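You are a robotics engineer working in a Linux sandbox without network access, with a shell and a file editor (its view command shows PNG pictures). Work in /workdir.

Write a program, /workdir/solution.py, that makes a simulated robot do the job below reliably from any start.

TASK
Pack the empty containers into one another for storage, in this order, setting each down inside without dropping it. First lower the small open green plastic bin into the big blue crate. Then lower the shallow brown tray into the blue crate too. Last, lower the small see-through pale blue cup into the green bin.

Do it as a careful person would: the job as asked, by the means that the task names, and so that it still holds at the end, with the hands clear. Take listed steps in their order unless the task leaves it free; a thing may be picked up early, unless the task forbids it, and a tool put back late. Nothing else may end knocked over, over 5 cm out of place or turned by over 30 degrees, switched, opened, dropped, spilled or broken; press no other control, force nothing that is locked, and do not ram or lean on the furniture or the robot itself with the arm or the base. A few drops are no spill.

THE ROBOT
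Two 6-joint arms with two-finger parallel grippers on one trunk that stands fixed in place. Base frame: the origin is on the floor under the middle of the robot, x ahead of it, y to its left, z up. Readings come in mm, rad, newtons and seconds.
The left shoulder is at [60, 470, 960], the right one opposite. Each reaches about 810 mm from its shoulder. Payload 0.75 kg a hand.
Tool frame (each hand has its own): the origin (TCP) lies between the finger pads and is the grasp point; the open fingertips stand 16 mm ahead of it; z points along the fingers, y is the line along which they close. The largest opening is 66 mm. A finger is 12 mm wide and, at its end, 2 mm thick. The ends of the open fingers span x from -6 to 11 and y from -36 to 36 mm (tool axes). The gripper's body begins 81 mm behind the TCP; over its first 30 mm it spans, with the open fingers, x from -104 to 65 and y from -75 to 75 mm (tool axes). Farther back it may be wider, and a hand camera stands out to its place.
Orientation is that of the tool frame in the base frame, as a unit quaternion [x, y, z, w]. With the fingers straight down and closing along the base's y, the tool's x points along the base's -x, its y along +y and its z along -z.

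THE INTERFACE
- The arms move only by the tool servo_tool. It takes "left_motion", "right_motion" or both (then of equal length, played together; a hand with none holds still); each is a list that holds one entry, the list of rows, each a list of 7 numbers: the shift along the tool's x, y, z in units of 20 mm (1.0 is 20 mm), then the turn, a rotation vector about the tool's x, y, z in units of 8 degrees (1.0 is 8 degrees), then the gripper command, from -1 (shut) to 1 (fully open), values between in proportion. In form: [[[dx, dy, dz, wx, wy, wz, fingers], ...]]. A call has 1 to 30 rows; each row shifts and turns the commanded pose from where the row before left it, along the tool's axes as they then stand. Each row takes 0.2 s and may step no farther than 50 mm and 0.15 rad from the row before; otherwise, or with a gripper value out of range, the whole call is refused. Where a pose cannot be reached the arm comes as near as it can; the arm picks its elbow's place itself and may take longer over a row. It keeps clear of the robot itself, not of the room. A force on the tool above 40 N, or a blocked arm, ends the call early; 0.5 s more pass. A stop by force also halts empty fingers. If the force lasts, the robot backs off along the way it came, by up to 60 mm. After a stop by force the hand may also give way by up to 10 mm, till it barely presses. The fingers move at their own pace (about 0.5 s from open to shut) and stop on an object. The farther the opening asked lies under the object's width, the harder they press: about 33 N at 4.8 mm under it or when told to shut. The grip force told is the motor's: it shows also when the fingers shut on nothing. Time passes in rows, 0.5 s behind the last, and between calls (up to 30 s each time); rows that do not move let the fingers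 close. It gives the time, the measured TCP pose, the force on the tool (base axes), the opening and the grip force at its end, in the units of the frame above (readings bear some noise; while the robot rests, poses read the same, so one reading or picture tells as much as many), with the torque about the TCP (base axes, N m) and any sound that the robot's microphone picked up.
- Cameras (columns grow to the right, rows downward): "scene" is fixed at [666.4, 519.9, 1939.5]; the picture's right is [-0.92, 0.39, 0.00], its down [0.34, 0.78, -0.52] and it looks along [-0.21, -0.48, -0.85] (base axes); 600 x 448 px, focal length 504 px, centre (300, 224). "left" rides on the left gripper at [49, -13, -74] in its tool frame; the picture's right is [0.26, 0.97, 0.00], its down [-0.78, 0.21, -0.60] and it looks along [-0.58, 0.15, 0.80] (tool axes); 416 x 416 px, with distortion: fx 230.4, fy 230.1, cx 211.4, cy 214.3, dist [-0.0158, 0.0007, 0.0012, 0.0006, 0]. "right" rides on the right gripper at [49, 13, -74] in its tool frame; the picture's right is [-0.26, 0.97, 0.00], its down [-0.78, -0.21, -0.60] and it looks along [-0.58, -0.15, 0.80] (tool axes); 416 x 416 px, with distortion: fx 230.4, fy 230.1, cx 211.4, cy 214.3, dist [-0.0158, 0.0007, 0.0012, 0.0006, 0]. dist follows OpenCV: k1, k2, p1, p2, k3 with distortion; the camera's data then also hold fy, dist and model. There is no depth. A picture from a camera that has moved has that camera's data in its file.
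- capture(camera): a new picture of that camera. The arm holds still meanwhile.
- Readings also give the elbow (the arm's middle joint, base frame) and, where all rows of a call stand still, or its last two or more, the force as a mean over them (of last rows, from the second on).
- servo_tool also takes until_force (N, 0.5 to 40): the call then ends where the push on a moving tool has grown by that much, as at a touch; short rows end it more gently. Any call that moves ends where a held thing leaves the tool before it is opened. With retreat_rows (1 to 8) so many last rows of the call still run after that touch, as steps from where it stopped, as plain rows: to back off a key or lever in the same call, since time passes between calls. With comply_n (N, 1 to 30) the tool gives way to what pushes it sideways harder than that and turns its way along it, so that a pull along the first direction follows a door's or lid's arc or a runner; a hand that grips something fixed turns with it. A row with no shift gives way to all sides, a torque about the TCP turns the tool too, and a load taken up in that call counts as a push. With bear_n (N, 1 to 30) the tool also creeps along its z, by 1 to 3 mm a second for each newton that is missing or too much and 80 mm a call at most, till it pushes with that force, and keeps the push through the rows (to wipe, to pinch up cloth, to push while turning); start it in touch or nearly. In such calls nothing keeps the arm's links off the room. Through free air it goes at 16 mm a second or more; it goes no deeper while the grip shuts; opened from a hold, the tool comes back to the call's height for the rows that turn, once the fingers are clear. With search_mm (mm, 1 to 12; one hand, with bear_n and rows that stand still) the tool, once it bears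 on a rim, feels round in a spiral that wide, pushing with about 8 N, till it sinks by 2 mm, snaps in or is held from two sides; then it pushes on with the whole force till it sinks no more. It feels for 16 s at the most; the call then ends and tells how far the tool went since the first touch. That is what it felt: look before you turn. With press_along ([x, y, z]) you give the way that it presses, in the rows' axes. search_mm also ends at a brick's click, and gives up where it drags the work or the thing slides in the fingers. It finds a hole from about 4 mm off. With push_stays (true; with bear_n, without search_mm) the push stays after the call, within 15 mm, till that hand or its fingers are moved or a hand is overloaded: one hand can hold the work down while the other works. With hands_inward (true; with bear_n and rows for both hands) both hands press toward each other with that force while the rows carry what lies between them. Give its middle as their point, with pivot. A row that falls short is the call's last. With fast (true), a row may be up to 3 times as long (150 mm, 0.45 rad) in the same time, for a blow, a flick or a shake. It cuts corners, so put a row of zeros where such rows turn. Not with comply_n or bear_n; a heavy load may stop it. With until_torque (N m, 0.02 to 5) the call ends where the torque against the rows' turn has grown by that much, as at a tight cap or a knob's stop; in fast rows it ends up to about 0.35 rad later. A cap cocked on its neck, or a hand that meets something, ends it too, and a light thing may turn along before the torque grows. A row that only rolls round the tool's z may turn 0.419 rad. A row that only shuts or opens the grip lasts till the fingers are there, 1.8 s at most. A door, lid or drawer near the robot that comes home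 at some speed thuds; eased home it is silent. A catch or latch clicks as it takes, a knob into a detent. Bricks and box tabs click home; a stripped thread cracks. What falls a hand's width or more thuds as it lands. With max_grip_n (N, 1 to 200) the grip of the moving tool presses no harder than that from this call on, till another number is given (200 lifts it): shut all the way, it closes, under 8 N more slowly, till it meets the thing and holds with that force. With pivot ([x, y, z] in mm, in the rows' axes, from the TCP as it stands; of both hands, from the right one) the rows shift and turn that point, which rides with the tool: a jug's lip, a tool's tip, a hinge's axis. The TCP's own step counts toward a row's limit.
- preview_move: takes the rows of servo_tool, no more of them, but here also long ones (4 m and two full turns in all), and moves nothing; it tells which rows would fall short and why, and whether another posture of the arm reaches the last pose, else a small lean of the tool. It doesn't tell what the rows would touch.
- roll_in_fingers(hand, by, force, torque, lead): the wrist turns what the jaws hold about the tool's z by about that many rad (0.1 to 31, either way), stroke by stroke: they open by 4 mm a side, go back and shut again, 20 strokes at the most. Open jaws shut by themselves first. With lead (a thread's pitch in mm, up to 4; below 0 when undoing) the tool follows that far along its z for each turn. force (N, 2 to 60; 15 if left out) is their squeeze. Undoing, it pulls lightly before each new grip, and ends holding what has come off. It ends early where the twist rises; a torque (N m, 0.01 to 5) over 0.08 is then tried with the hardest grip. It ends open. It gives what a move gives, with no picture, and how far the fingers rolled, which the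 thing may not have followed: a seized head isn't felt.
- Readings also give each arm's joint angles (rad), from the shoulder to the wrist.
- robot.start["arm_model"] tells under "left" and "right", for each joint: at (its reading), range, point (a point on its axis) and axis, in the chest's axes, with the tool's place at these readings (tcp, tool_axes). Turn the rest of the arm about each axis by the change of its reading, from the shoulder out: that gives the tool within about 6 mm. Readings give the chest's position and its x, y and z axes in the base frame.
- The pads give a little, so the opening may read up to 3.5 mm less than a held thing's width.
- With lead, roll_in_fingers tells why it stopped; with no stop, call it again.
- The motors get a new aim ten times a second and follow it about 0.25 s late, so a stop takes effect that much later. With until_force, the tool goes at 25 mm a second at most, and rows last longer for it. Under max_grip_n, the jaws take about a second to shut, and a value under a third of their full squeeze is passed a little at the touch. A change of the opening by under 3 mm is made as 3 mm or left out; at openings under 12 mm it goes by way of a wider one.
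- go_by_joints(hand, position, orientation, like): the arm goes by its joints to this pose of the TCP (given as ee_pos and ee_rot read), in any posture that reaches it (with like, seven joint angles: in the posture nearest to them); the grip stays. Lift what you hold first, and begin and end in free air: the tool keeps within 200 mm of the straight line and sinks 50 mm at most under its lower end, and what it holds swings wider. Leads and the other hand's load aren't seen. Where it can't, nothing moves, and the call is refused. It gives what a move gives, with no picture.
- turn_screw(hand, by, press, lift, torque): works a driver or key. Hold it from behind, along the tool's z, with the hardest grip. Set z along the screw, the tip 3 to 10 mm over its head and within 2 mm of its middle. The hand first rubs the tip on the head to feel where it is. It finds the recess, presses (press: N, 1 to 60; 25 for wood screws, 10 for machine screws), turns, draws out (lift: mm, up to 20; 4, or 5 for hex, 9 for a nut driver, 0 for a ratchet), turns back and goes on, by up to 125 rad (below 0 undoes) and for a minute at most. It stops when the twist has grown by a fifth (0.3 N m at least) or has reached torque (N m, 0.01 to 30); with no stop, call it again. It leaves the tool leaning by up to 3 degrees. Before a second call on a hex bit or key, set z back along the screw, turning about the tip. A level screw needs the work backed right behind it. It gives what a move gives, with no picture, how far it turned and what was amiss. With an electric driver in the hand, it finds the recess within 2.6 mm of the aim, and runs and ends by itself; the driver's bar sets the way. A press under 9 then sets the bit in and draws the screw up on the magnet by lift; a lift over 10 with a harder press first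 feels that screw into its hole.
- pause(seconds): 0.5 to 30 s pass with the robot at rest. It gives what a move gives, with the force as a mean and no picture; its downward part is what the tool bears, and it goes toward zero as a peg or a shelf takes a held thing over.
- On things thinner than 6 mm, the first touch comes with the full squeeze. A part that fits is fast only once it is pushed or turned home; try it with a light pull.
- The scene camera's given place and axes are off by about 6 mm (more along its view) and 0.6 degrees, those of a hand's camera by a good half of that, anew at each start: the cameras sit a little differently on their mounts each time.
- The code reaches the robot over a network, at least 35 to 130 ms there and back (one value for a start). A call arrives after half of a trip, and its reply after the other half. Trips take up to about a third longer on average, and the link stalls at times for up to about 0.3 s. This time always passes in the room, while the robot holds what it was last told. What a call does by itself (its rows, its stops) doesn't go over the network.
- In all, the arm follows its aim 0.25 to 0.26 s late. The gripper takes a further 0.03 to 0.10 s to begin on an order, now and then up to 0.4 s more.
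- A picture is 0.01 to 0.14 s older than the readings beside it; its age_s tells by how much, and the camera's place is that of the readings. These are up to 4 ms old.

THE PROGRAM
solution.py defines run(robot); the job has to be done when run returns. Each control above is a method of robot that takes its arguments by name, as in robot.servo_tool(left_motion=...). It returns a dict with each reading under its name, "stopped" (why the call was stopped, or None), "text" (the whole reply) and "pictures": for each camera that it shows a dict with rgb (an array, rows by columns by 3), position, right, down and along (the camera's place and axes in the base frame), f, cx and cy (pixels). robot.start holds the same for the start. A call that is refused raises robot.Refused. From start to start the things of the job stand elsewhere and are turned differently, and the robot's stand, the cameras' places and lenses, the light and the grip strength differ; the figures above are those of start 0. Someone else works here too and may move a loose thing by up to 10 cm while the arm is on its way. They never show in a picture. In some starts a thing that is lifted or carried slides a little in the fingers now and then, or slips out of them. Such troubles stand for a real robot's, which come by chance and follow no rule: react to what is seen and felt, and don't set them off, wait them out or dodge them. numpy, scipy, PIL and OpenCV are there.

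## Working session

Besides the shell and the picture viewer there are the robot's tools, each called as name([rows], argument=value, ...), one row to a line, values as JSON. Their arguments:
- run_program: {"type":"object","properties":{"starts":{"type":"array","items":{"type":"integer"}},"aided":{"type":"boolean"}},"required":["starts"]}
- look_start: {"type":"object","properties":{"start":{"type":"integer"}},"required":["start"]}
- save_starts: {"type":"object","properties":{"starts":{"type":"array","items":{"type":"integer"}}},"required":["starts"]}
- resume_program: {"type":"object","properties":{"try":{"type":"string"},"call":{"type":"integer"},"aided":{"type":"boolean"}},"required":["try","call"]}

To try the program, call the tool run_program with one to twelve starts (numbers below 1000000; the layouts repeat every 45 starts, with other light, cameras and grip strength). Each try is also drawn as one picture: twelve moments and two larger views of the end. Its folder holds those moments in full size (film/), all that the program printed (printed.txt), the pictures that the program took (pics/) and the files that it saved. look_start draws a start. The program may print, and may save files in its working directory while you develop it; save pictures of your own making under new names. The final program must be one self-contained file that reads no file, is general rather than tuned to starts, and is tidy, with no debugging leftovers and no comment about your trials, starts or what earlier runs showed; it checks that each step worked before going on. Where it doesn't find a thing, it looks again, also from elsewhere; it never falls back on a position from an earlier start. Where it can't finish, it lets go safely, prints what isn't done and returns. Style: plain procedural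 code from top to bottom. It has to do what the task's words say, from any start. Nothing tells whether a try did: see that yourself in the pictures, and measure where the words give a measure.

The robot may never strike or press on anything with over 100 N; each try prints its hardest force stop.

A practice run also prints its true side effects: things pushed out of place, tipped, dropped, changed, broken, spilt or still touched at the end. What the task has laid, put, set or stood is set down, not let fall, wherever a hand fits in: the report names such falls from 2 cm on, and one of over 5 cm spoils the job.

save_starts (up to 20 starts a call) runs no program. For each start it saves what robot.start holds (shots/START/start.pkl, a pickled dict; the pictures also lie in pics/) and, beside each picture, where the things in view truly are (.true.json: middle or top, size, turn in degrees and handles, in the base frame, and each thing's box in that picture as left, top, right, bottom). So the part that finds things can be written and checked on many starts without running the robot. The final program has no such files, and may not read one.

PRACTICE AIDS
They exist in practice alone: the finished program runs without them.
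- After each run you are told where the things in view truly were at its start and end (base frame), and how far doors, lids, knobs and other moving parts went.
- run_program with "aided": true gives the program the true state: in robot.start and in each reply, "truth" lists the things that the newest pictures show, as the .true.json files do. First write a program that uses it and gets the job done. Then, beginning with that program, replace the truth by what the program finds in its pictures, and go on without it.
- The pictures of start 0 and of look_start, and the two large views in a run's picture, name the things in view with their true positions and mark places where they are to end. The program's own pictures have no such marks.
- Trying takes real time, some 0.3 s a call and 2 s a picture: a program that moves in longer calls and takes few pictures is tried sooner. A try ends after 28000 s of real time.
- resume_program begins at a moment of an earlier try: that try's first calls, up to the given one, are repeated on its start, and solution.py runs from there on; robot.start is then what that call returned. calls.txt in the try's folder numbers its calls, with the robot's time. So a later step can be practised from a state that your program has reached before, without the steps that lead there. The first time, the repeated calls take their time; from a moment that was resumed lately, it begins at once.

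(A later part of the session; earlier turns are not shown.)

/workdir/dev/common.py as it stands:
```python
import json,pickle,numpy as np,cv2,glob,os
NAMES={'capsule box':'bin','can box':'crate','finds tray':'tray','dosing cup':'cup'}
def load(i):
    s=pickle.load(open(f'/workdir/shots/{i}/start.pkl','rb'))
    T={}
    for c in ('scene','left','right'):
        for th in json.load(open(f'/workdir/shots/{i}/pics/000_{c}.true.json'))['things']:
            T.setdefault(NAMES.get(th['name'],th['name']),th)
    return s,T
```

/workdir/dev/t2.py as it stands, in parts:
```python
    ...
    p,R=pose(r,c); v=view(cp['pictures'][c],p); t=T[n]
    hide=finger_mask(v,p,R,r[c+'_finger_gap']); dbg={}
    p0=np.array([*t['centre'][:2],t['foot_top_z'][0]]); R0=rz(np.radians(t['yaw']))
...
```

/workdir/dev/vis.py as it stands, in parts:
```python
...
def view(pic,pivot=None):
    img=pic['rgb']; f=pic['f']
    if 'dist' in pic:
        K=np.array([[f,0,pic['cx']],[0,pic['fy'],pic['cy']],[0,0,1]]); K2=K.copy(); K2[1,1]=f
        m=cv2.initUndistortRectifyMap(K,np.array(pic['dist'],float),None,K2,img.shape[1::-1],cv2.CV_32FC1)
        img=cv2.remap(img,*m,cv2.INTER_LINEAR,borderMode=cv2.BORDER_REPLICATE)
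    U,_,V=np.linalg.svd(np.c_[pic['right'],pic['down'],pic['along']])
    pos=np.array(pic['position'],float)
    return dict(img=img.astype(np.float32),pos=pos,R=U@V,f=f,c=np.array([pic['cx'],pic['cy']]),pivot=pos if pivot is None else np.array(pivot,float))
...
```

```bash
mkdir -p /workdir/dev/src && cd /workdir/dev/src && cat > a_head.py <<'EOF'
"""Lower the green bin and the brown tray into the blue crate, then the cup into the bin.

Each thing is found by fitting its outline to the pictures, pinched by one wall, carried over the crate's rim
and lowered till it touches. Lengths are in mm, angles in rad, and poses are 4 x 4 frames in the base's axes.
"""
import cv2
import numpy as np
from scipy.spatial.transform import Rotation

SIDES = ('left', 'right')
UP = np.array([0.0, 0.0, 1.0])

# A thing's frame lies in the middle of its foot. Outlines are (half length, half width, corner radius).
SHAPES = {
    'crate': dict(top=(193, 173, 16), foot=(186, 166, 13), height=160, lip=7, floor=7),
    'bin': dict(top=(83, 68, 14), foot=(80, 65, 11), height=50, lip=7, floor=7),
    'tray': dict(top=(88, 53, 14), foot=(85, 50, 11), height=14, lip=7, floor=7),
    'cup': dict(top=(33, 33, 33), foot=(23, 23, 23), height=58, lip=1, floor=2),
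}
GOES_INTO = {'bin': 'crate', 'tray': 'crate', 'cup': 'bin'}
WORKTOP = 912.0
CEILING = 1430.0

SHOULDER = {'left': np.array([60.0, 470.0, 960.0]), 'right': np.array([60.0, -470.0, 960.0])}
UPPER_ARM, FOREARM, HAND = 305.9, 300.0, 199.7
REACH = 597.0
WIDE_OPEN = 66.0


# ---------------------------------------------------------------- geometry

def frame(position=(0, 0, 0), turn=(0, 0, 0)):
    """Frames from positions and rotation vectors."""
    position, turn = np.broadcast_arrays(np.asarray(position, float), np.asarray(turn, float))
    result = np.zeros(position.shape[:-1] + (4, 4))
    result[..., :3, :3] = Rotation.from_rotvec(turn.reshape(-1, 3).copy()).as_matrix().reshape(turn.shape + (3,))
    result[..., :3, 3] = position
    result[..., 3, 3] = 1
    return result


def vectors(x, y, z):
    return np.stack(np.broadcast_arrays(x, y, z), -1).astype(float)


def standing(x, y, z, yaw):
    return frame(vectors(x, y, z), vectors(0, 0, yaw))


def placed(pose, points):
    return points @ np.swapaxes(pose[..., :3, :3], -1, -2) + pose[..., None, :3, 3]


def nudged(pose, shift=(0, 0, 0), turn=(0, 0, 0)):
    """The pose shifted, and turned about its own origin, along the base's axes."""
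    result = frame(turn=turn) @ pose
    result[..., :3, 3] = pose[..., :3, 3]
    return frame(shift) @ result


def raised(pose, height):
    return nudged(pose, height * UP)


def turn_of(matrix):
    return Rotation.from_matrix(matrix[:3, :3]).as_rotvec()


def unit(vector):
    return vector / (np.linalg.norm(vector, axis=-1, keepdims=True) + 1e-9)


def ramp(value, low, high):
    return np.clip((value - low) / (high - low), 0, 1)


def ring(outline, z, per_side, per_corner):
    """Points round a rounded rectangle at height z, and their outward normals."""
    a, b, radius = outline
    if a == radius:
        angle = np.linspace(0, 2 * np.pi, 4 * per_side, endpoint=False)
        normal = vectors(np.cos(angle), np.sin(angle), 0)
        return normal * radius + z * UP, normal
    angle = np.r_[np.zeros(per_side), np.linspace(0, np.pi / 2, per_corner + 2)[1:-1]]
    along = np.r_[np.linspace(-1, 1, per_side), np.ones(per_corner)]
    normal = vectors(np.cos(angle), np.sin(angle), 0)
    points, normals = [], []
    for quarter, (out, half) in enumerate([(a, b), (b, a)] * 2):
        turn = standing(0, 0, 0, quarter * np.pi / 2)
        points.append(placed(turn, vectors(out - radius, along * (half - radius), z) + radius * normal))
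        normals.append(placed(turn, normal))
    return np.vstack(points), np.vstack(normals)


def rings(name, per_side, per_corner):
    shape = SHAPES[name]
    top, normal = ring(shape['top'], shape['height'], per_side, per_corner)
    return top, ring(shape['foot'], 0, per_side, per_corner)[0], normal


def skeleton(name):
    return np.vstack(rings(name, 5, 1)[:2])


def corner_distance(u, v):
    return np.hypot(np.maximum(u, 0), np.maximum(v, 0)) + np.minimum(np.maximum(u, v), 0)


def beyond(outline, points):
    """How far the points lie outside the outline, seen from above (negative within it)."""
    a, b, radius = outline
    return corner_distance(np.abs(points[..., 0]) - a + radius, np.abs(points[..., 1]) - b + radius) - radius


def inner(name):
    a, b, radius = SHAPES[name]['top']
    lip = SHAPES[name]['lip']
    return a - lip, b - lip, radius - lip


def within(job, name, point):
    """Whether the point lies over that container's opening."""
    pose = job['where'].get(name)
    return pose is not None and beyond(inner(name), placed(np.linalg.inv(pose), point[None]))[0] < 0


def floor_height(job, name):
    return job['where'][name][2, 3] + SHAPES[name]['floor']


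def support_height(job, name, point):
    for container in {'crate': (), 'cup': ('bin', 'tray', 'crate')}.get(name, ('crate',)):
        if within(job, container, point):
            return floor_height(job, container)
    return WORKTOP


def difference(name, one, other):
    """How far the rim of a thing lies, at the worst, from where it lies in the other pose."""
    top = rings(name, 5, 1)[0]
    return np.abs(beyond(SHAPES[name]['top'], placed(np.linalg.inv(one) @ other, top))).max()
EOF
cat > b_arm.py <<'EOF'


# ---------------------------------------------------------------- the arms' shape and reach

def edges(x, y, z, spacing=20):
    """Points along the edges of a box."""
    lines = [np.linspace(low, high, int(np.ceil((high - low) / spacing)) + 1) for low, high in (x, y, z)]
    points = np.stack(np.meshgrid(*lines), -1).reshape(-1, 3)
    return points[np.sum([np.isin(points[:, i], limits) for i, limits in enumerate((x, y, z))], 0) >= 2]


def finger(sign, gap, margin=0):
    return np.array([(across * (width + margin), sign * (gap / 2 + out), z)
                     for z, width, thick in ((15 + margin, 9, 2), (-15, 20, 15), (-35, 26, 22), (-58, 32, 28))
                     for across in (-1, 1) for out in (-margin, thick + margin)], float)


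def hand_parts(side):
    """The rail, the two cameras and the motor of a gripper, in its tool frame."""
    lens = 13 if side == 'right' else -13
    return [edges((-20, 20), (-76, 76), (-100, -72)), edges((33, 63), (lens - 13, lens + 13), (-90, -66), 30),
            edges((-110, -58), (-22, 22), (-138, -95), 26), edges((-42, 33), (-18, 18), (-135, -75), 38)]


def true_pose(job, side, reading):
    shift, turn = job['bias'][side]
    return frame(shift) @ reading @ frame(turn=turn)


def read_pose(job, side, tool):
    shift, turn = job['bias'][side]
    return frame(-shift) @ tool @ frame(turn=-turn)


def reading_of(reply, side):
    return frame(reply[side + '_ee_pos'], Rotation.from_quat(reply[side + '_ee_rot']).as_rotvec())


def tool_now(job, side):
    return true_pose(job, side, reading_of(job['reply'], side))


def posture(job, side, tools):
    """The elbow's and the wrist's places for these tool poses, and by how much they are out of reach."""
    reading = read_pose(job, side, tools)
    along = reading[..., :3, 2]
    wrist = reading[..., :3, 3] - HAND * along
    out = wrist - SHOULDER[side]
    span = np.linalg.norm(out, axis=-1)
    azimuth = np.arctan2(out[..., 1], out[..., 0])
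    bent = np.clip(span, 100, UPPER_ARM + FOREARM - 0.01)
    rise = np.arcsin(out[..., 2] / span) + np.arccos((UPPER_ARM**2 + bent**2 - FOREARM**2) / (2 * UPPER_ARM * bent))
    elbow = SHOULDER[side] + UPPER_ARM * vectors(np.cos(rise) * np.cos(azimuth), np.cos(rise) * np.sin(azimuth),
                                                 np.sin(rise))
    forearm = unit(wrist - elbow)
    bend = np.arccos(np.clip((along * forearm).sum(-1), -1, 1))
    hinge = unit(np.cross(forearm, along))
    roll = np.arctan2((reading[..., :3, 0] * hinge).sum(-1), (reading[..., :3, 1] * hinge).sum(-1))
    joints = np.max([bend - 2.13, 0.4 - bend, np.abs(roll) - 2.4, 0.2 - rise], 0)
    return elbow, wrist, np.maximum(np.maximum(span - REACH, 200 * joints), 0)
EOF
cat > c_see.py <<'EOF'


# ---------------------------------------------------------------- finding things in pictures

def camera_pose(picture):
    axes = Rotation.from_matrix(np.c_[picture['right'], picture['down'], picture['along']])
    return frame(picture['position'], axes.as_rotvec())


def make_view(job, camera, picture):
    """An undistorted picture with its camera's pose and a mask of what the robot hides in it."""
    image, focal = picture['rgb'], picture['f']
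    if 'dist' in picture:
        lens, ideal = (np.array([[focal, 0, picture['cx']], [0, fy, picture['cy']], [0, 0, 1]])
                       for fy in (picture['fy'], focal))
        maps = cv2.initUndistortRectifyMap(lens, np.array(picture['dist'], float), None, ideal,
                                           image.shape[1::-1], cv2.CV_32FC1)
        image = cv2.remap(image, *maps, cv2.INTER_LINEAR, borderMode=cv2.BORDER_REPLICATE)
    view = dict(camera=camera, image=image.astype(np.float32), focal=focal, pose=camera_pose(picture),
                centre=np.array([picture['cx'], picture['cy']]), hidden=np.zeros(image.shape[:2], np.float32))
    view['pivot'] = view['pose'][:3, 3]
    for side in SIDES:
        gap = job['reply'][side + '_finger_gap']
        if side == camera:
            tool = true_pose(job, side, view['pose'] @ np.linalg.inv(job['mount'][side]))
            view.update(pose=tool @ job['mount'][side], pivot=tool[:3, 3], tool=tool)
    for side in SIDES:
        gap = job['reply'][side + '_finger_gap']
        tool = view['tool'] if side == camera else tool_now(job, side)
        for sign in (-1, 1):
            hide(view, placed(tool, finger(sign, gap, 3 if side == camera else 14)))
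        if side != camera:
            elbow, wrist, _ = posture(job, side, tool)
            ball = edges((-1, 1), (-1, 1), (-1, 1), 1) * 32
            for part in hand_parts(side):
                hide(view, (placed(tool, part)[:, None] + ball * 0.4).reshape(-1, 3))
            for a, b in ((SHOULDER[side], elbow), (elbow, wrist), (wrist, placed(tool, -100 * UP[None])[0])):
                hide(view, np.vstack([a + ball, b + ball]))
    return view


def project(view, points, pose=None):
    pose = view['pose'] if pose is None else pose
    local = (points - pose[:3, 3]) @ pose[:3, :3]
    return local[..., :2] / np.maximum(local[..., 2:], 1) * view['focal'] + view['centre'], local[..., 2]


def hide(view, points):
    pixels, depth = project(view, points)
    if (depth > 3).sum() > 2:
        cv2.fillConvexPoly(view['hidden'], cv2.convexHull(pixels[depth > 3].clip(-9000, 9000).astype(np.int32)), 1)


def sample(image, pixels, outside=0):
    return cv2.remap(image, pixels.astype(np.float32), None, cv2.INTER_LINEAR, borderValue=outside)


def behind_crate(job, name, eye, points):
    """Which points a wall of the crate hides from the eye."""
    if name == 'crate' or 'crate' not in job['where']:
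        return np.zeros(points.shape[:-1], bool)
    back = np.linalg.inv(job['where']['crate'])
    points = placed(back, points)
    ray = placed(back, eye[None])[0] - points
    rim = (SHAPES['crate']['height'] + 8 - points[..., 2]) / np.maximum(ray[..., 2], 1)
    half, step = np.array(SHAPES['crate']['top'][:2]) - 4, ray[..., :2] + 1e-6
    one, other = (-half - points[..., :2]) / step, (half - points[..., :2]) / step
    enter, leave = np.minimum(one, other).max(-1), np.maximum(one, other).min(-1)
    return (enter < leave) & (leave > 0) & (np.where(enter > 0, enter, leave) < np.minimum(rim, 1))


def likeness(view, name):
    """How well each pixel has the colour of that thing, from 0 to 1."""
    red, green, blue = np.moveaxis(cv2.GaussianBlur(view['image'], (0, 0), 0.7), -1, 0)
    total = red + green + blue + 15
    warmth = (red - blue) / total
    if name == 'crate':
        return ramp(-warmth, 0.04, 0.14)
    if name == 'bin':
        return ramp((green - np.maximum(red, blue)) / total, 0.03, 0.11)
    if name == 'tray':
        return ramp((red - green) / total, 0.04, 0.09) * ramp(warmth, 0.06, 0.13) * ramp(total, 560, 460)
    worktop = (total > 250) & (warmth > 0.01) & (warmth < 0.17) & (np.abs(2 * green - red - blue) < 0.06 * total)
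    usual = float(np.percentile(warmth[worktop], 60)) if worktop.sum() > 500 else 0.08
    return ramp(usual - warmth, 0.03, 0.09) * ramp(total, 180, 280) * ramp(warmth, -0.2, -0.13)


def match(job, view, name, like, poses, band):
    """For each pose, the share of the outline that has the thing's colour inside only, and the share in view."""
    top, foot, normal = rings(name, 6, 1)
    points = placed(poses, np.vstack([top - band * normal, foot - band * normal,
                                      top + band * normal, foot + band * normal]))
    pixels, depth = project(view, points)
    unseen = (sample(view['hidden'], pixels, 1) > 0) | (depth < 10)
    unseen |= behind_crate(job, name, view['pose'][:3, 3], points)
    colour = np.where(unseen, 1, sample(like, pixels)).reshape(len(poses), 2, 2, -1).min(2)
    unseen = unseen.reshape(len(poses), 2, 2, -1)
    inside, outside = colour[:, 0], 1 - colour[:, 1]
    seen = ~unseen[:, 0].all(1)
    agreement = (inside * outside - 0.7 * (1 - inside)) * seen
    return agreement.mean(1), (seen & ~unseen[:, 1].any(1)).mean(1)


def candidates(job, view, name, like, near):
    """The few upright poses whose outlines match the picture best."""
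    size = SHAPES[name]['top'][0]
    step = 4 + size / 20
    low, high = ((150, -900), (850, 900)) if near is None else (near[:2, 3] - 140, near[:2, 3] + 140)
    x, y = (grid.ravel() for grid in np.meshgrid(np.arange(low[0], high[0], step), np.arange(low[1], high[1], step)))
    z = WORKTOP + 3 if near is None else near[2, 3]
    middle = ring(np.array(SHAPES[name]['foot']) * 0.6, SHAPES[name]['height'], 2, 0)[0]
    spots = vectors(x, y, z)[:, None] + middle
    pixels, depth = project(view, spots)
    colour = np.hstack([(sample(like, part) * (1 - sample(view['hidden'], part, 1))).sum(1)
                        for part in np.array_split(pixels, 4)]) * (depth > 10).all(1)
    keep = np.flatnonzero(colour > 1.5)
    if not len(keep):
        return []
    yaws = [0.0] if name == 'cup' else np.linspace(0, np.pi, int(2.2 * size / step), endpoint=False)
    poses = standing(x[keep, None], y[keep, None], z, np.array(yaws)).reshape(-1, 4, 4)
    score = np.hstack([match(job, view, name, like, poses[i:i + 3000], step)[0] for i in range(0, len(poses), 3000)])
    best = []
    for index in np.argsort(-score)[:400]:
        if score[index] < max(0.12, 0.7 * score.max()) or len(best) == 4:
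            break
        if all(difference(name, poses[index], other) > 2 * step for other in best):
            best.append(poses[index])
    return best


def visible_edges(name, eye):
    """Points on the edges that show from the eye, their directions, and which lie on the rim's inner side."""
    top, foot, normal = rings(name, 20, 4)
    tangent = np.cross(UP, normal)
    facing = (unit(eye - foot) * unit(np.cross(tangent, top - foot))).sum(1)
    front = facing > 0
    low = facing > {'cup': 0, 'tray': 1}.get(name, 0.25)
    points, directions = [top[~front], foot[low]], [tangent[~front], tangent[low]]
    if name == 'cup':
        for i in np.flatnonzero(front != np.roll(front, -1)):
            points.append(top[i] + np.linspace(0.1, 0.9, 10)[:, None] * (foot[i] - top[i]))
            directions.append(np.tile(unit(top[i] - foot[i]) * (1 if front[i] else -1), (10, 1)))
    outer = sum(len(part) for part in points)
    if name != 'cup':
        points.append((top - SHAPES[name]['lip'] * normal)[front])
        directions.append(-tangent[front])
    points = np.vstack(points)
    return points, np.vstack(directions), np.arange(len(points)) >= outer


def find_edges(view, like, pixels, normal, on_lip, radius):
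    """Along each normal: the offset of the thing's edge in the picture, and whether there is one."""
    offsets = np.arange(-radius - 3, radius + 3.01, 0.5)
    line = pixels[:, None] + offsets[:, None] * normal[:, None]
    colour, member = sample(view['image'], line), sample(like, line)
    level = np.cumsum(np.where(on_lip[:, None], 4 * np.log(colour.sum(-1) + 30), member), 1)
    blocked = np.cumsum(sample(view['hidden'], line, 1), 1)
    at = np.arange(6, len(offsets) - 6)
    drop = (level[:, at - 1] - level[:, at - 6] - level[:, at + 5] + level[:, at]) / 5
    drop[on_lip[:, None] & (member[:, at - 3] < 0.5) | (blocked[:, at + 5] > blocked[:, at - 6])] = 0
    best = (drop * np.exp(-0.35 * (offsets[at] / radius) ** 2)).argmax(1)
    rows, peak = np.arange(len(best)), at[best]
    contrast = unit(colour[rows, peak - 5] - colour[rows, peak + 5])
    weight = np.maximum(((colour[:, :-2] - colour[:, 2:]) * contrast[:, None]).sum(-1), 0) ** 2
    weight *= np.abs(np.arange(1, len(offsets) - 1) - peak[:, None]) <= 4
    return (weight * offsets[1:-1]).sum(1) / (weight.sum(1) + 1e-6), drop[rows, best] > 0.4


def fit(job, view, name, like, pose, spread, radii=(12, 8, 5, 3, 3)):
    """Refine the camera's and the thing's poses till the outline lies on the picture's edges.

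    spread says how far each may be off: the camera's shift and turn, then the thing's along its own axes.
    """
    spread = np.array(spread, float)
    pivot = frame(view['pivot'])
    mount = np.linalg.inv(pivot) @ view['pose']
    probe = np.diag(np.repeat([1e-2, 1e-4, 1e-2, 1e-4], 3))

    def poses(change):
        return pivot @ frame(change[:3], change[3:6]) @ mount, pose @ frame(change[6:9], change[9:])

    def shown(change, points):
        camera, thing = poses(change)
        return project(view, placed(thing, points), camera)

    change = np.zeros(12)
    for radius in radii:
        camera, thing = poses(change)
        points, direction, on_lip = visible_edges(name, (np.linalg.inv(thing) @ camera)[:3, 3])
        pixels, depth = shown(change, points)
        normal = unit(shown(change, points + direction / 2)[0] - pixels)[:, ::-1] * (-1, 1)
        seen = (depth > 25) & (sample(view['hidden'], pixels[None], 1)[0] == 0)
        seen &= ~behind_crate(job, name, camera[:3, 3], placed(thing, points))
        if seen.sum() < 10:
            return None
        offset, found = find_edges(view, like, pixels[seen], normal[seen], on_lip[seen], radius)
        if found.sum() < 10:
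            return None
        points, normal = points[seen][found], normal[seen][found]
        target = pixels[seen][found] + offset[found, None] * normal
        for _ in range(4):
            miss, *varied = (((shown(change + step, points)[0] - target) * normal).sum(1) for step in [0, *probe])
            slope = (np.array(varied) - miss).T / probe.diagonal()
            weight = 0.25 / (1 + (miss / max(1, radius / 4)) ** 2)
            knowledge = slope.T @ (slope * weight[:, None]) + np.diag(spread ** -2)
            change = change - np.linalg.solve(knowledge, slope.T @ (weight * miss) + change / spread**2)
    camera, thing = poses(change)
    good = np.abs(miss) < 1.5
    return dict(pose=thing, camera=camera, change=change, count=int(good.sum()), share=good.sum() / seen.sum(),
                doubt=np.sqrt(np.linalg.inv(knowledge).diagonal()), strain=np.abs(change / spread).max())
EOF
cd /workdir/dev; cat > build.sh <<'EOF'
#!/bin/sh
cd /workdir/dev && cat src/[a-z]_*.py > prog.py
EOF
chmod +x build.sh; ./build.sh
cat > t3.py <<'EOF'
from common import *
import prog as P, time, sys
np.set_printoptions(precision=1,suppress=True,linewidth=200)
def mkjob(s):
    job=dict(reply=s,where={},bias={h:(np.zeros(3),np.zeros(3)) for h in P.SIDES})
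    job['mount']={h:np.linalg.inv(P.reading_of(s,h))@P.camera_pose(s['pictures'][h]) for h in P.SIDES}
    return job
def tpose(t): return P.standing(*t['centre'][:2],t['foot_top_z'][0],np.radians(t['yaw']))
if __name__=='__main__':
  cam=sys.argv[1]
  for i in range(35):
    s,T=load(i); job=mkjob(s); v=P.make_view(job,cam,s['pictures'][cam]); out=f'{i:2d}'; t0=time.time()
    for n in ('crate','bin','tray','cup'):
        like=P.likeness(v,n); best=None
        for c in P.candidates(job,v,n,like,None):
            c[2,3]=P.WORKTOP
            sp=([4]*3+[.006]*3) if cam=='scene' else ([4]*3+[.05]*3)
            f=P.fit(job,v,n,like,c,sp+[200,200,2,1e-4,1e-4,1])
            if f:
                f['m']=[x[0] for x in P.match(job,dict(v,pose=f['camera']),n,like,f['pose'][None],6)]
                if best is None or f['count']>best['count']: best=f
        if best:
            if n=='crate': job['where'][n]=best['pose']
            d=P.difference(n,tpose(T[n]),best['pose']) if n in T else -1
            out+=f" | {n[:3]} d{d:4.0f} n{best['count']:3d} s{best['share']:.2f} m{best['m'][0]:5.2f} v{best['m'][1]:.2f}"
        else: out+=f' | {n[:3]} -'+' '*28
    print(out,f'{time.time()-t0:.1f}')
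EOF
python t3.py scene
```

```text
 0 | cra d   6 n108 s0.92 m 0.85 v1.00 | bin d  23 n 37 s0.82 m 0.35 v0.21 | tra d   2 n 89 s0.93 m 0.86 v1.00 | cup d  21 n 66 s1.00 m 0.33 v0.50 1.9
 1 | cra d   6 n 97 s0.84 m 0.53 v1.00 | bin d   3 n 90 s0.74 m 0.39 v1.00 | tra d   7 n 82 s0.85 m 0.89 v1.00 | cup d   8 n 98 s0.98 m 0.60 v1.00 1.6
 2 | cra d   2 n 95 s0.82 m 0.53 v0.93 | bin d   3 n 91 s0.90 m 0.29 v0.68 | tra d   2 n 63 s0.66 m 0.60 v1.00 | cup d  10 n 34 s0.83 m-0.11 v0.00 4.6
 3 | cra d  10 n113 s0.93 m 0.46 v1.00 | bin d  11 n 54 s0.61 m 0.05 v0.57 | tra d  17 n 49 s0.83 m 0.58 v0.61 | cup d  11 n 98 s0.98 m 0.29 v0.92 2.2
 4 | cra d  15 n 94 s0.80 m 0.67 v1.00 | bin d  19 n100 s0.82 m 0.64 v1.00 | tra d  15 n 86 s0.90 m 0.98 v1.00 | cup d 478 n 26 s0.63 m 0.24 v0.25 2.1
 5 | cra d   2 n 95 s0.99 m 0.37 v1.00 | bin d  12 n108 s0.91 m 0.52 v0.82 | tra d  13 n 68 s0.84 m 0.43 v0.71 | cup d  14 n 94 s0.94 m 0.62 v1.00 1.4
 6 | cra d   7 n 96 s0.83 m 0.64 v1.00 | bin d  10 n 75 s0.78 m 0.36 v0.64 | tra d  11 n 79 s0.92 m 0.85 v0.86 | cup d  10 n 44 s0.96 m 0.28 v0.00 1.8
 7 | cra d   7 n110 s0.79 m 0.48 v1.00 | bin d   5 n 45 s0.90 m 0.40 v0.43 | tra d 376 n 46 s0.48 m 0.12 v1.00 | cup d   4 n 51 s0.91 m 0.40 v0.42 2.1
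 8 | cra d  11 n 91 s0.95 m 0.97 v1.00 | bin d  11 n 95 s0.83 m 0.06 v0.86 | tra d   9 n 88 s0.92 m 0.78 v1.00 | cup d 362 n 14 s0.19 m 0.17 v0.83 1.9
 9 | cra d  20 n 96 s0.83 m 0.72 v1.00 | bin d  18 n113 s0.93 m 0.19 v0.96 | tra d 434 n 74 s0.77 m 0.61 v1.00 | cup d  20 n 99 s0.99 m 0.35 v1.00 1.6
10 | cra d   8 n 88 s0.79 m 0.60 v0.82 | bin d   3 n 87 s0.89 m 0.22 v0.68 | tra d  16 n 32 s0.48 m 0.14 v0.64 | cup d  59 n 11 s0.44 m 0.06 v0.00 2.0
11 | cra d   9 n 95 s0.99 m 0.39 v1.00 | bin d  11 n 67 s0.84 m 0.40 v0.57 | tra d   8 n 89 s0.93 m 0.83 v1.00 | cup d  10 n 57 s0.97 m 0.33 v0.42 1.3
12 | cra d   8 n 93 s0.82 m 0.75 v0.86 | bin d   8 n 52 s0.93 m 0.28 v0.39 | tra d   3 n 67 s0.92 m 0.70 v0.75 | cup d  15 n 41 s0.91 m-0.03 v0.00 1.7
13 | cra d   9 n 94 s0.82 m 0.51 v0.89 | bin d  10 n 84 s0.88 m 0.18 v0.64 | tra d 388 n 66 s0.69 m 0.66 v1.00 | cup -                             1.8
14 | cra d   9 n100 s0.85 m 0.68 v1.00 | bin d  12 n100 s0.89 m 0.48 v0.86 | tra d   6 n 95 s0.99 m 0.87 v1.00 | cup d  16 n 52 s0.88 m 0.39 v0.38 2.2
15 | cra d   8 n 97 s0.82 m 0.70 v1.00 | bin d  13 n 46 s0.84 m 0.34 v0.39 | tra d   6 n 74 s0.77 m 0.33 v1.00 | cup d  13 n 93 s0.93 m 0.98 v1.00 1.4
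16 | cra d   5 n118 s0.98 m 0.95 v1.00 | bin d   8 n 73 s0.70 m 0.31 v0.75 | tra d  11 n 66 s0.69 m 0.38 v1.00 | cup -                             2.7
17 | cra d   6 n 94 s0.85 m 0.63 v0.86 | bin d  13 n 69 s0.83 m 0.36 v0.64 | tra d  11 n 55 s0.93 m 0.59 v0.61 | cup -                             1.7
18 | cra d   7 n 94 s0.80 m 0.41 v1.00 | bin d  12 n 89 s0.80 m 0.33 v0.75 | tra d   5 n 93 s0.97 m 0.95 v1.00 | cup d  10 n 96 s0.96 m 0.68 v1.00 2.8
19 | cra d   6 n 98 s0.83 m 0.64 v1.00 | bin d  14 n 54 s0.93 m 0.44 v0.46 | tra d   9 n 69 s0.88 m 0.67 v0.71 | cup -                             1.4
20 | cra d   8 n101 s0.86 m 0.76 v1.00 | bin d  10 n 95 s0.99 m 0.71 v0.64 | tra d  13 n 72 s0.89 m 0.80 v0.82 | cup -                             1.7
21 | cra d   7 n 73 s1.00 m 0.56 v0.46 | bin d  10 n 80 s0.99 m 0.38 v0.50 | tra d 666 n 34 s0.35 m 0.18 v1.00 | cup -                             1.5
22 | cra d   4 n 97 s0.82 m 0.71 v1.00 | bin d   2 n 67 s0.89 m 0.54 v0.57 | tra d 395 n 67 s0.70 m 0.65 v1.00 | cup d   4 n 57 s0.95 m 0.02 v0.42 1.7
23 | cra d  10 n 97 s0.80 m 0.76 v1.00 | bin d  22 n 62 s1.00 m 0.47 v0.50 | tra d  12 n 66 s0.69 m 0.73 v1.00 | cup d  14 n 38 s1.00 m 0.39 v0.00 1.7
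24 | cra d   6 n 96 s0.81 m 0.65 v1.00 | bin d  17 n104 s0.86 m 0.23 v1.00 | tra d  11 n 87 s0.93 m 0.96 v0.96 | cup -                             1.8
25 | cra d   8 n 96 s0.83 m 0.72 v1.00 | bin d   9 n 54 s0.75 m 0.62 v0.54 | tra d   9 n 86 s0.90 m 0.82 v1.00 | cup d  14 n 74 s1.00 m 0.60 v0.62 1.8
26 | cra d  14 n 92 s0.66 m 0.32 v1.00 | bin d  13 n 72 s0.94 m 0.45 v0.57 | tra d  22 n 31 s0.79 m 0.23 v0.39 | cup d 599 n 32 s0.32 m 0.40 v1.00 1.6
27 | cra d   9 n 96 s0.81 m 0.70 v1.00 | bin d  12 n108 s0.86 m 0.42 v0.82 | tra d  13 n 81 s0.84 m 0.80 v0.79 | cup d  15 n 55 s0.96 m 0.25 v0.33 1.9
28 | cra d  17 n 75 s0.88 m 0.54 v0.71 | bin d  18 n 81 s0.81 m 0.38 v0.71 | tra d  17 n 65 s0.87 m 0.67 v0.64 | cup d  16 n 59 s0.95 m 0.08 v0.46 1.8
29 | cra d   2 n115 s0.82 m 0.56 v1.00 | bin d   3 n 83 s0.81 m 0.63 v0.79 | tra d  10 n 31 s0.58 m 0.26 v0.54 | cup d   3 n 98 s0.98 m 0.91 v1.00 1.9
30 | cra d  13 n 94 s0.67 m 0.21 v1.00 | bin d  17 n 74 s0.88 m 0.58 v0.61 | tra d 260 n 14 s0.24 m 0.06 v0.61 | cup d  28 n 42 s0.79 m 0.35 v0.38 2.0
31 | cra d   7 n 93 s0.97 m 0.81 v1.00 | bin d   3 n 78 s0.80 m 0.12 v0.75 | tra d   5 n 88 s0.92 m 0.86 v1.00 | cup d   4 n100 s1.00 m 0.34 v1.00 2.1
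32 | cra d   6 n102 s0.86 m 0.75 v1.00 | bin d  10 n 65 s0.90 m 0.36 v0.64 | tra d   9 n 89 s0.93 m 0.96 v1.00 | cup d   7 n 98 s0.98 m 0.25 v1.00 1.5
33 | cra d  11 n 94 s0.78 m 0.57 v1.00 | bin d  16 n 63 s0.93 m 0.39 v0.57 | tra d  14 n 69 s0.93 m 0.71 v0.68 | cup -                             1.7
34 | cra d   9 n 98 s0.82 m 0.63 v0.93 | bin d  58 n 47 s0.41 m-0.31 v0.82 | tra d   7 n 83 s0.91 m 0.80 v0.82 | cup d  25 n 53 s0.87 m 0.01 v0.38 1.9
```

```bash
cd /workdir/dev; cat > viz.py <<'EOF'
import numpy as np, cv2
import prog as P
def overlay(v,items,like=None):
    im=v['image'][...,::-1].clip(0,255).astype(np.uint8).copy()
    if like is not None: im=cv2.cvtColor((like*255).astype(np.uint8),cv2.COLOR_GRAY2BGR)
    h=v['hidden']>0; im[h]=(im[h]*.6+np.array([0,0,90])).astype(np.uint8)
    for n,pose,cam,col in items:
        top,foot,_=P.rings(n,12,2)
        px,d=P.project(v,P.placed(pose,top),cam)
        for u in px[d>5]: cv2.circle(im,tuple(np.clip(u,-999,999).round().astype(int)),1,col,-1)
    return im
def grid(ims,cols,path,scale=1):
    h=max(i.shape[0] for i in ims); w=max(i.shape[1] for i in ims)
    rows=(len(ims)+cols-1)//cols; out=np.zeros((rows*h,cols*w,3),np.uint8)
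    for k,i in enumerate(ims): out[k//cols*h:k//cols*h+i.shape[0],k%cols*w:k%cols*w+i.shape[1]]=i
    cv2.imwrite(path,cv2.resize(out,None,fx=scale,fy=scale,interpolation=cv2.INTER_AREA))
EOF
cat > t4.py <<'EOF'
from t3 import *
from viz import *
ims=[]
for i,n in ((9,'tray'),(34,'bin'),(8,'bin')):
    s,T=load(i); job=mkjob(s); v=P.make_view(job,'scene',s['pictures']['scene']); job['where']['crate']=tpose(T['crate'])
    like=P.likeness(v,n); c=P.candidates(job,v,n,like,None)
    it=[(n,x,None,(0,255,255)) for x in c]
    ims+=[overlay(v,it),overlay(v,it,like)]
grid(ims,2,'v.png')
EOF
python t4.py
```

```text
(no output)
```

View /workdir/dev/v.png

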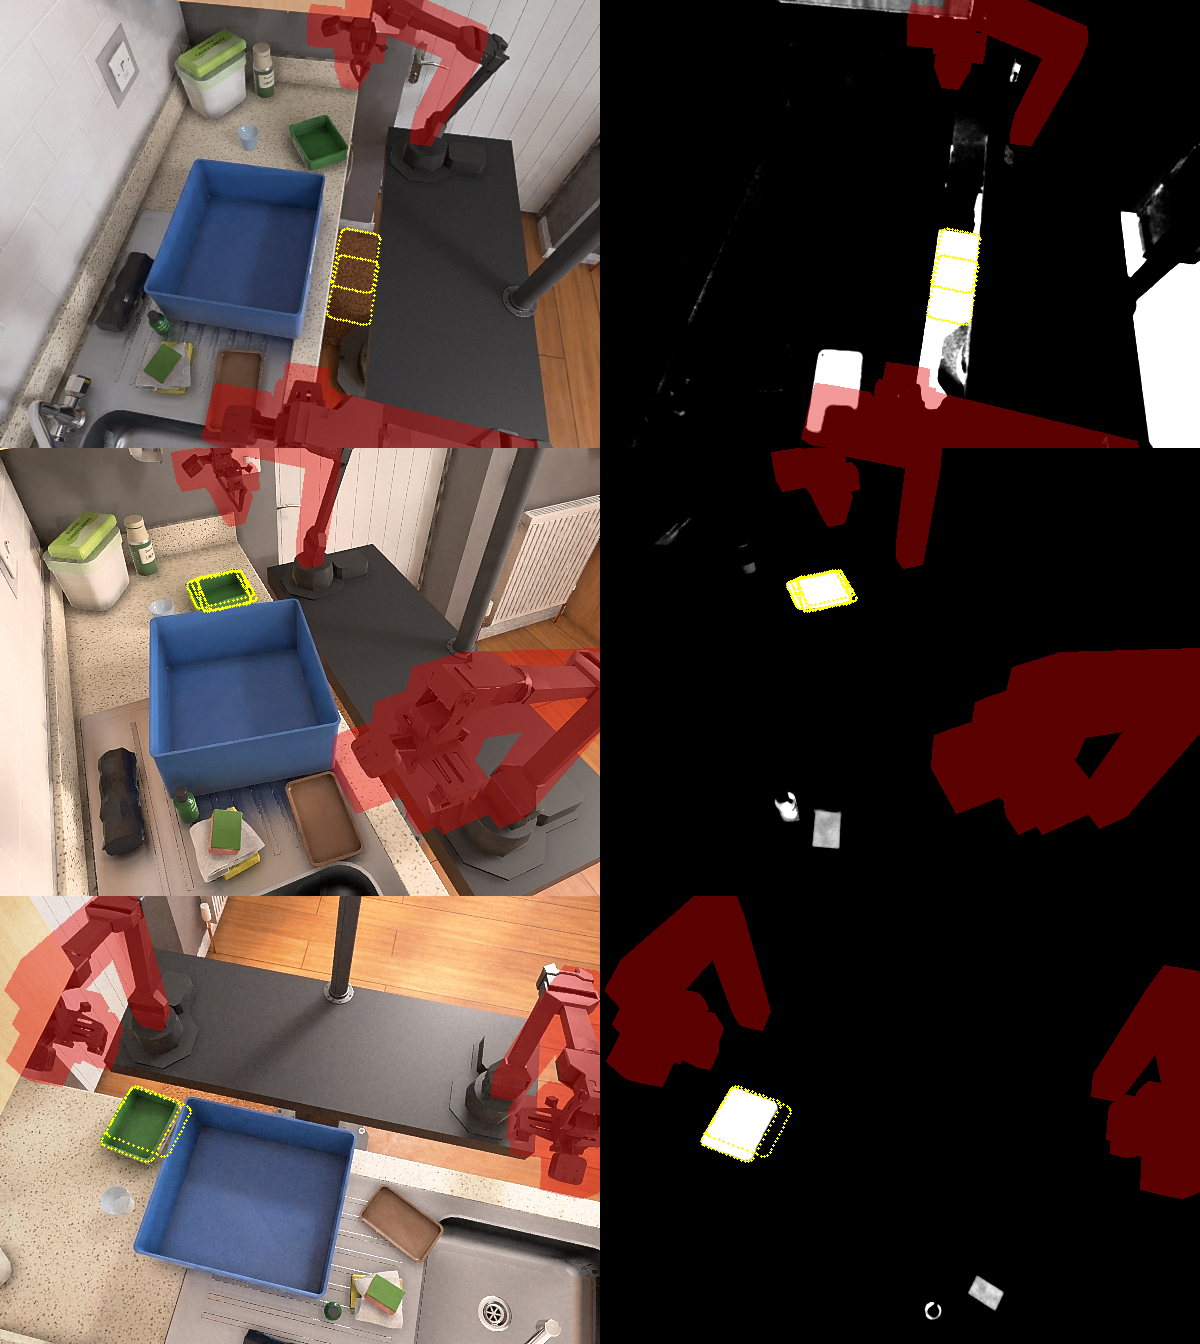

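```bash
cd /workdir/dev; python t3.py left | cut -c1-4,35-130 | head -36; python t3.py right | cut -c1-4,35-140| head -36
```

```text
 0 |     | bin -                             | tra d 288 n 24 s0.37 m 0.25 v0.64 | cup -            
 1 |     | bin -                             | tra d 259 n 23 s0.51 m 0.28 v0.46 | cup -            
 2 |     | bin -                             | tra d  21 n 50 s0.93 m 0.48 v0.57 | cup -            
 3 |     | bin -                             | tra d 310 n 23 s0.66 m 0.26 v0.39 | cup -            
 4 |     | bin -                             | tra d  19 n 58 s0.95 m 0.56 v0.61 | cup -            
 5 |     | bin -                             | tra d 296 n 23 s0.52 m 0.32 v0.46 | cup -            
 6 |     | bin -                             | tra d  16 n 76 s0.96 m 0.79 v0.82 | cup -            
 7 |     | bin -                             | tra d  16 n 60 s1.00 m 0.64 v0.64 | cup -            
 8 |     | bin -                             | tra d 306 n 23 s0.66 m 0.27 v0.39 | cup -            
 9 |     | bin -                             | tra d 374 n 23 s0.46 m 0.27 v0.50 | cup -            
10 |     | bin -                             | tra d 112 n 29 s0.94 m 0.33 v0.32 | cup -            
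11 |     | bin -                             | tra d   9 n 64 s0.97 m 0.71 v0.71 | cup -            
12 |     | bin -                             | tra d   2 n 57 s0.98 m 0.67 v0.68 | cup -            
13 |     | bin -                             | tra d  13 n 40 s0.98 m 0.25 v0.43 | cup -            
14 |     | bin -                             | tra d  16 n 92 s0.96 m 0.78 v1.00 | cup -            
15 |     | bin -                             | tra d  17 n 49 s0.96 m 0.54 v0.57 | cup -            
16 |     | bin -                             | tra d 211 n 23 s0.29 m 0.23 v0.79 | cup -            
17 |     | bin -                             | tra d 266 n 23 s0.44 m 0.28 v0.54 | cup -            
18 |     | bin -                             | tra d  16 n 34 s0.94 m 0.31 v0.32 | cup -            
19 |     | bin -                             | tra d  11 n 28 s1.00 m 0.29 v0.29 | cup -            
20 |     | bin -                             | tra d   8 n 33 s0.92 m 0.36 v0.36 | cup -            
21 |     | bin -                             | tra d 270 n 23 s0.51 m 0.26 v0.46 | cup -            
22 |     | bin -                             | tra d 323 n 24 s0.51 m 0.31 v0.46 | cup -            
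23 |     | bin -                             | tra d 590 n 24 s0.33 m 0.28 v0.68 | cup -            
24 |     | bin -                             | tra d  10 n 48 s0.98 m 0.50 v0.50 | cup -            
25 |     | bin -                             | tra d 311 n 23 s0.57 m 0.27 v0.39 | cup -            
26 |     | bin -                             | tra d  23 n 64 s0.96 m 0.54 v0.68 | cup -            
27 |     | bin -                             | tra d  12 n 60 s0.95 m 0.58 v0.68 | cup -            
28 |     | bin -                             | tra d   2 n 33 s0.94 m 0.31 v0.39 | cup -            
29 |     | bin -                             | tra d   4 n 59 s1.00 m 0.50 v0.61 | cup -            
30 |     | bin -                             | tra d   5 n 58 s0.89 m 0.71 v0.68 | cup -            
31 |     | bin -                             | tra d 388 n 22 s0.49 m 0.26 v0.46 | cup -            
32 |     | bin -                             | tra d 318 n 25 s0.34 m 0.37 v0.75 | cup -            
33 |     | bin -                             | tra d 334 n 23 s0.50 m 0.21 v0.46 | cup -            
34 |     | bin -                             | tra d  17 n 51 s0.85 m 0.56 v0.64 | cup -            
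 0 |     | bin -                             | tra d 888 n 33 s0.38 m 0.34 v0.86 | cup d  15 n 57 s0.89 m 0.52
 1 |     | bin -                             | tra d 801 n 34 s0.57 m 0.39 v0.61 | cup -                      
 2 |     | bin -                             | tra d 876 n 34 s0.43 m 0.37 v0.82 | cup -                      
 3 |     | bin d  17 n 73 s1.00 m 0.75 v0.75 | tra d 775 n 29 s0.58 m 0.34 v0.50 | cup d  24 n 42 s0.98 m 0.36
 4 |     | bin d   6 n 23 s0.96 m-0.14 v0.25 | tra d 866 n 32 s0.41 m 0.37 v0.79 | cup -                      
 5 |     | bin d  18 n 32 s0.62 m-0.29 v0.36 | tra d 724 n 24 s0.65 m 0.11 v0.39 | cup -                      
 6 |     | bin d  24 n 36 s0.95 m 0.13 v0.18 | tra d 890 n 18 s0.50 m 0.24 v0.39 | cup d 280 n 10 s0.10 m-0.28
 7 |     | bin d  27 n 25 s0.89 m-0.25 v0.25 | tra d 811 n 34 s0.65 m 0.38 v0.54 | cup -                      
 8 |     | bin d   8 n 63 s0.93 m 0.65 v0.71 | tra d 784 n 30 s0.62 m 0.29 v0.50 | cup -                      
 9 |     | bin d   3 n 68 s0.99 m 0.23 v0.71 | tra d 830 n 34 s0.64 m 0.37 v0.54 | cup d  30 n 37 s0.97 m 0.33
10 |     | bin d   5 n 74 s1.00 m 0.67 v0.79 | tra d 792 n 30 s0.83 m 0.36 v0.36 | cup d  13 n 40 s1.00 m 0.35
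11 |     | bin d  37 n 19 s0.50 m-0.22 v0.18 | tra d 872 n 28 s0.85 m 0.28 v0.32 | cup -                      
12 |     | bin -                             | tra d 794 n 34 s0.64 m 0.35 v0.54 | cup -                      
13 |     | bin d   7 n 62 s0.94 m 0.10 v0.68 | tra d 830 n 35 s0.64 m 0.37 v0.54 | cup d  13 n 65 s1.00 m 0.62
14 |     | bin -                             | tra d 947 n 29 s0.35 m 0.41 v0.82 | cup -                      
15 |     | bin d  29 n 29 s1.00 m 0.02 v0.29 | tra d 826 n 35 s0.71 m 0.37 v0.50 | cup -                      
16 |     | bin -                             | tra d 743 n 33 s0.40 m 0.36 v0.79 | cup d  14 n100 s1.00 m 0.96
17 |     | bin d   8 n 67 s1.00 m 0.18 v0.71 | tra d 802 n 34 s0.62 m 0.41 v0.54 | cup d  17 n 51 s0.96 m 0.45
18 |     | bin d  34 n 27 s1.00 m 0.16 v0.18 | tra d 856 n 33 s0.40 m 0.37 v0.82 | cup -                      
19 |     | bin d   4 n 57 s0.97 m-0.15 v0.61 | tra d 774 n 30 s0.77 m 0.25 v0.39 | cup d   8 n 63 s0.98 m 0.62
20 |     | bin d  13 n 50 s1.00 m 0.10 v0.54 | tra d 818 n 34 s0.60 m 0.39 v0.57 | cup d  30 n 56 s1.00 m 0.39
21 |     | bin d  52 n 27 s0.71 m-0.17 v0.39 | tra d 853 n 35 s0.61 m 0.38 v0.57 | cup d  32 n 81 s1.00 m 0.90
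22 |     | bin d  28 n 20 s0.44 m-0.23 v0.25 | tra d 813 n 34 s0.59 m 0.35 v0.57 | cup -                      
23 |     | bin -                             | tra d 609 n 31 s0.60 m 0.37 v0.54 | cup d  12 n100 s1.00 m 0.95
24 |     | bin -                             | tra d 871 n 27 s0.79 m 0.35 v0.39 | cup -                      
25 |     | bin d  66 n 10 s0.34 m-0.07 v0.18 | tra d 807 n 34 s0.61 m 0.39 v0.57 | cup -                      
26 |     | bin d  16 n 23 s0.88 m-0.24 v0.21 | tra d 864 n 29 s0.71 m 0.30 v0.46 | cup -                      
27 |     | bin d   7 n 51 s0.98 m 0.17 v0.54 | tra d 862 n 35 s0.62 m 0.42 v0.54 | cup -                      
28 |     | bin d  41 n 19 s0.51 m 0.10 v0.14 | tra d 843 n 34 s0.64 m 0.39 v0.54 | cup -                      
29 |     | bin -                             | tra d 870 n 34 s0.60 m 0.37 v0.57 | cup -                      
30 |     | bin -                             | tra d 916 n 28 s0.64 m 0.25 v0.46 | cup d 317 n 21 s0.21 m 0.01
31 |     | bin d   9 n 79 s0.92 m 0.89 v0.89 | tra d 746 n 29 s0.52 m 0.31 v0.57 | cup -                      
32 |     | bin d   9 n 76 s1.00 m 0.55 v0.79 | tra d 808 n 30 s0.52 m 0.27 v0.61 | cup d  17 n100 s1.00 m 0.98
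33 |     | bin d   9 n 62 s0.98 m 0.19 v0.64 | tra d 759 n 34 s0.65 m 0.36 v0.50 | cup d  29 n100 s1.00 m 0.93
34 |     | bin d   3 n 62 s0.98 m 0.52 v0.68 | tra d 832 n 28 s0.70 m 0.29 v0.39 | cup -                      
```

```bash
cd /workdir/dev; cat > t4.py <<'EOF'
from t3 import *
from viz import *
ims=[];l=[]
for i,n,cam in ((19,'bin','right'),(13,'bin','right'),(9,'tray','right')):
    s,T=load(i); job=mkjob(s); v=P.make_view(job,cam,s['pictures'][cam]); job['where']['crate']=tpose(T['crate'])
    like=P.likeness(v,n); c=P.candidates(job,v,n,like,None)
    it=[(n,x,None,(0,255,255)) for x in c[:1]]
    ims+=[overlay(v,it)];l+=[overlay(v,it,like)]
grid(ims+l,3,'v.png')
EOF
python t4.py
```

```text
(no output)
```

View /workdir/dev/v.png

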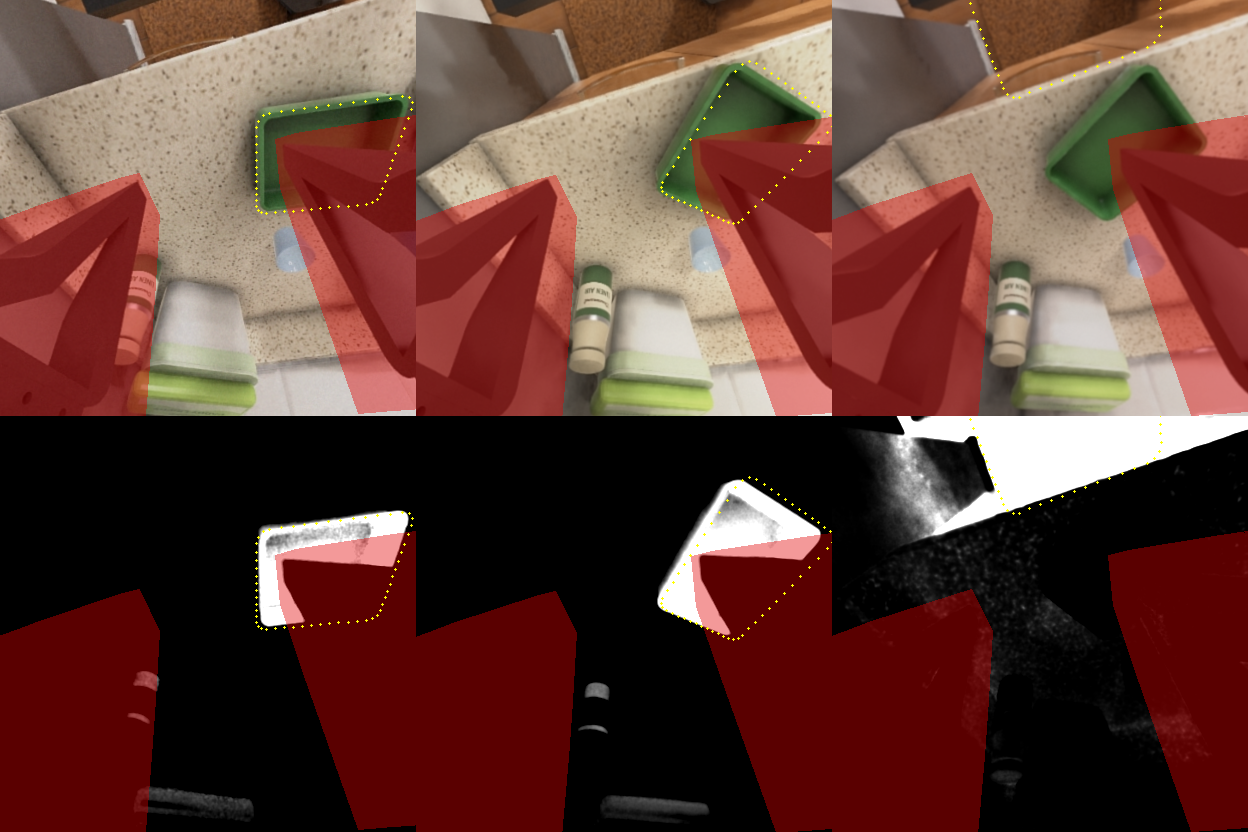

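```bash
cd /workdir/dev; cat > t5.py <<'EOF'
from t3 import *
def st(v,px):
    r,g,b=P.sample(v['image'],px[None])[0].T; s=r+g+b+15
    return np.array([np.percentile((r-b)/s,[15,85]),np.percentile((r-g)/s,[15,85])]).ravel(),np.median(s)
for cam in('scene','left'):
  A=[];B=[]
  for i in range(35):
    s,T=load(i); job=mkjob(s); v=P.make_view(job,cam,s['pictures'][cam]); job['where']['crate']=tpose(T['crate'])
    like=P.likeness(v,'tray')
    g=P.vectors(*[a.ravel() for a in np.meshgrid(np.linspace(-60,60,12),np.linspace(-25,25,6))],10)
    px,d=P.project(v,P.placed(tpose(T['tray']),g)); ok=(P.sample(v['hidden'],px[None],1)[0]==0)
    if ok.sum()>20: a,b=st(v,px[ok]); A.append([*a,b])
    for c in P.candidates(job,v,'tray',like,None)[:2]:
        if P.difference('tray',c,tpose(T['tray']))>150:
            px,d=P.project(v,P.placed(c,g)); ok=(P.sample(v['hidden'],px[None],1)[0]==0)
            if ok.sum()>10: a,b=st(v,px[ok]); B.append([*a,b,c[0,3]])
  np.set_printoptions(precision=2)
  print(cam,'tray\n',np.percentile(A,[0,10,50,90,100],axis=0),'\nfalse\n',np.percentile(B,[0,10,50,90,100],axis=0))
EOF
python t5.py
```

```text
scene tray
 [[ -0.34  -0.26  -0.12  -0.1  148.33]
 [ -0.16   0.15  -0.04   0.09 212.28]
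 [  0.17   0.2    0.11   0.12 251.55]
 [  0.2    0.22   0.12   0.14 329.99]
 [  0.25   0.27   0.16   0.18 390.23]] 
false
 [[ -0.01   0.15   0.     0.1  188.91 192.  ]
 [  0.02   0.24   0.01   0.14 203.84 215.52]
 [  0.24   0.31   0.14   0.19 255.82 238.2 ]
 [  0.27   0.33   0.16   0.19 393.19 250.8 ]
 [  0.29   0.33   0.17   0.19 400.95 250.8 ]]
left tray
 [[  0.05   0.14   0.03   0.09 220.34]
 [  0.12   0.16   0.08   0.1  221.67]
 [  0.17   0.19   0.1    0.12 233.56]
 [  0.19   0.22   0.11   0.13 275.5 ]
 [  0.21   0.23   0.13   0.14 279.69]] 
false
 [[  0.17   0.26   0.07   0.16 200.92 150.  ]
 [  0.21   0.3    0.12   0.17 274.62 187.8 ]
 [  0.27   0.33   0.16   0.2  301.67 208.8 ]
 [  0.31   0.37   0.19   0.22 380.61 250.8 ]
 [  0.34   0.39   0.21   0.24 421.82 292.8 ]]
```

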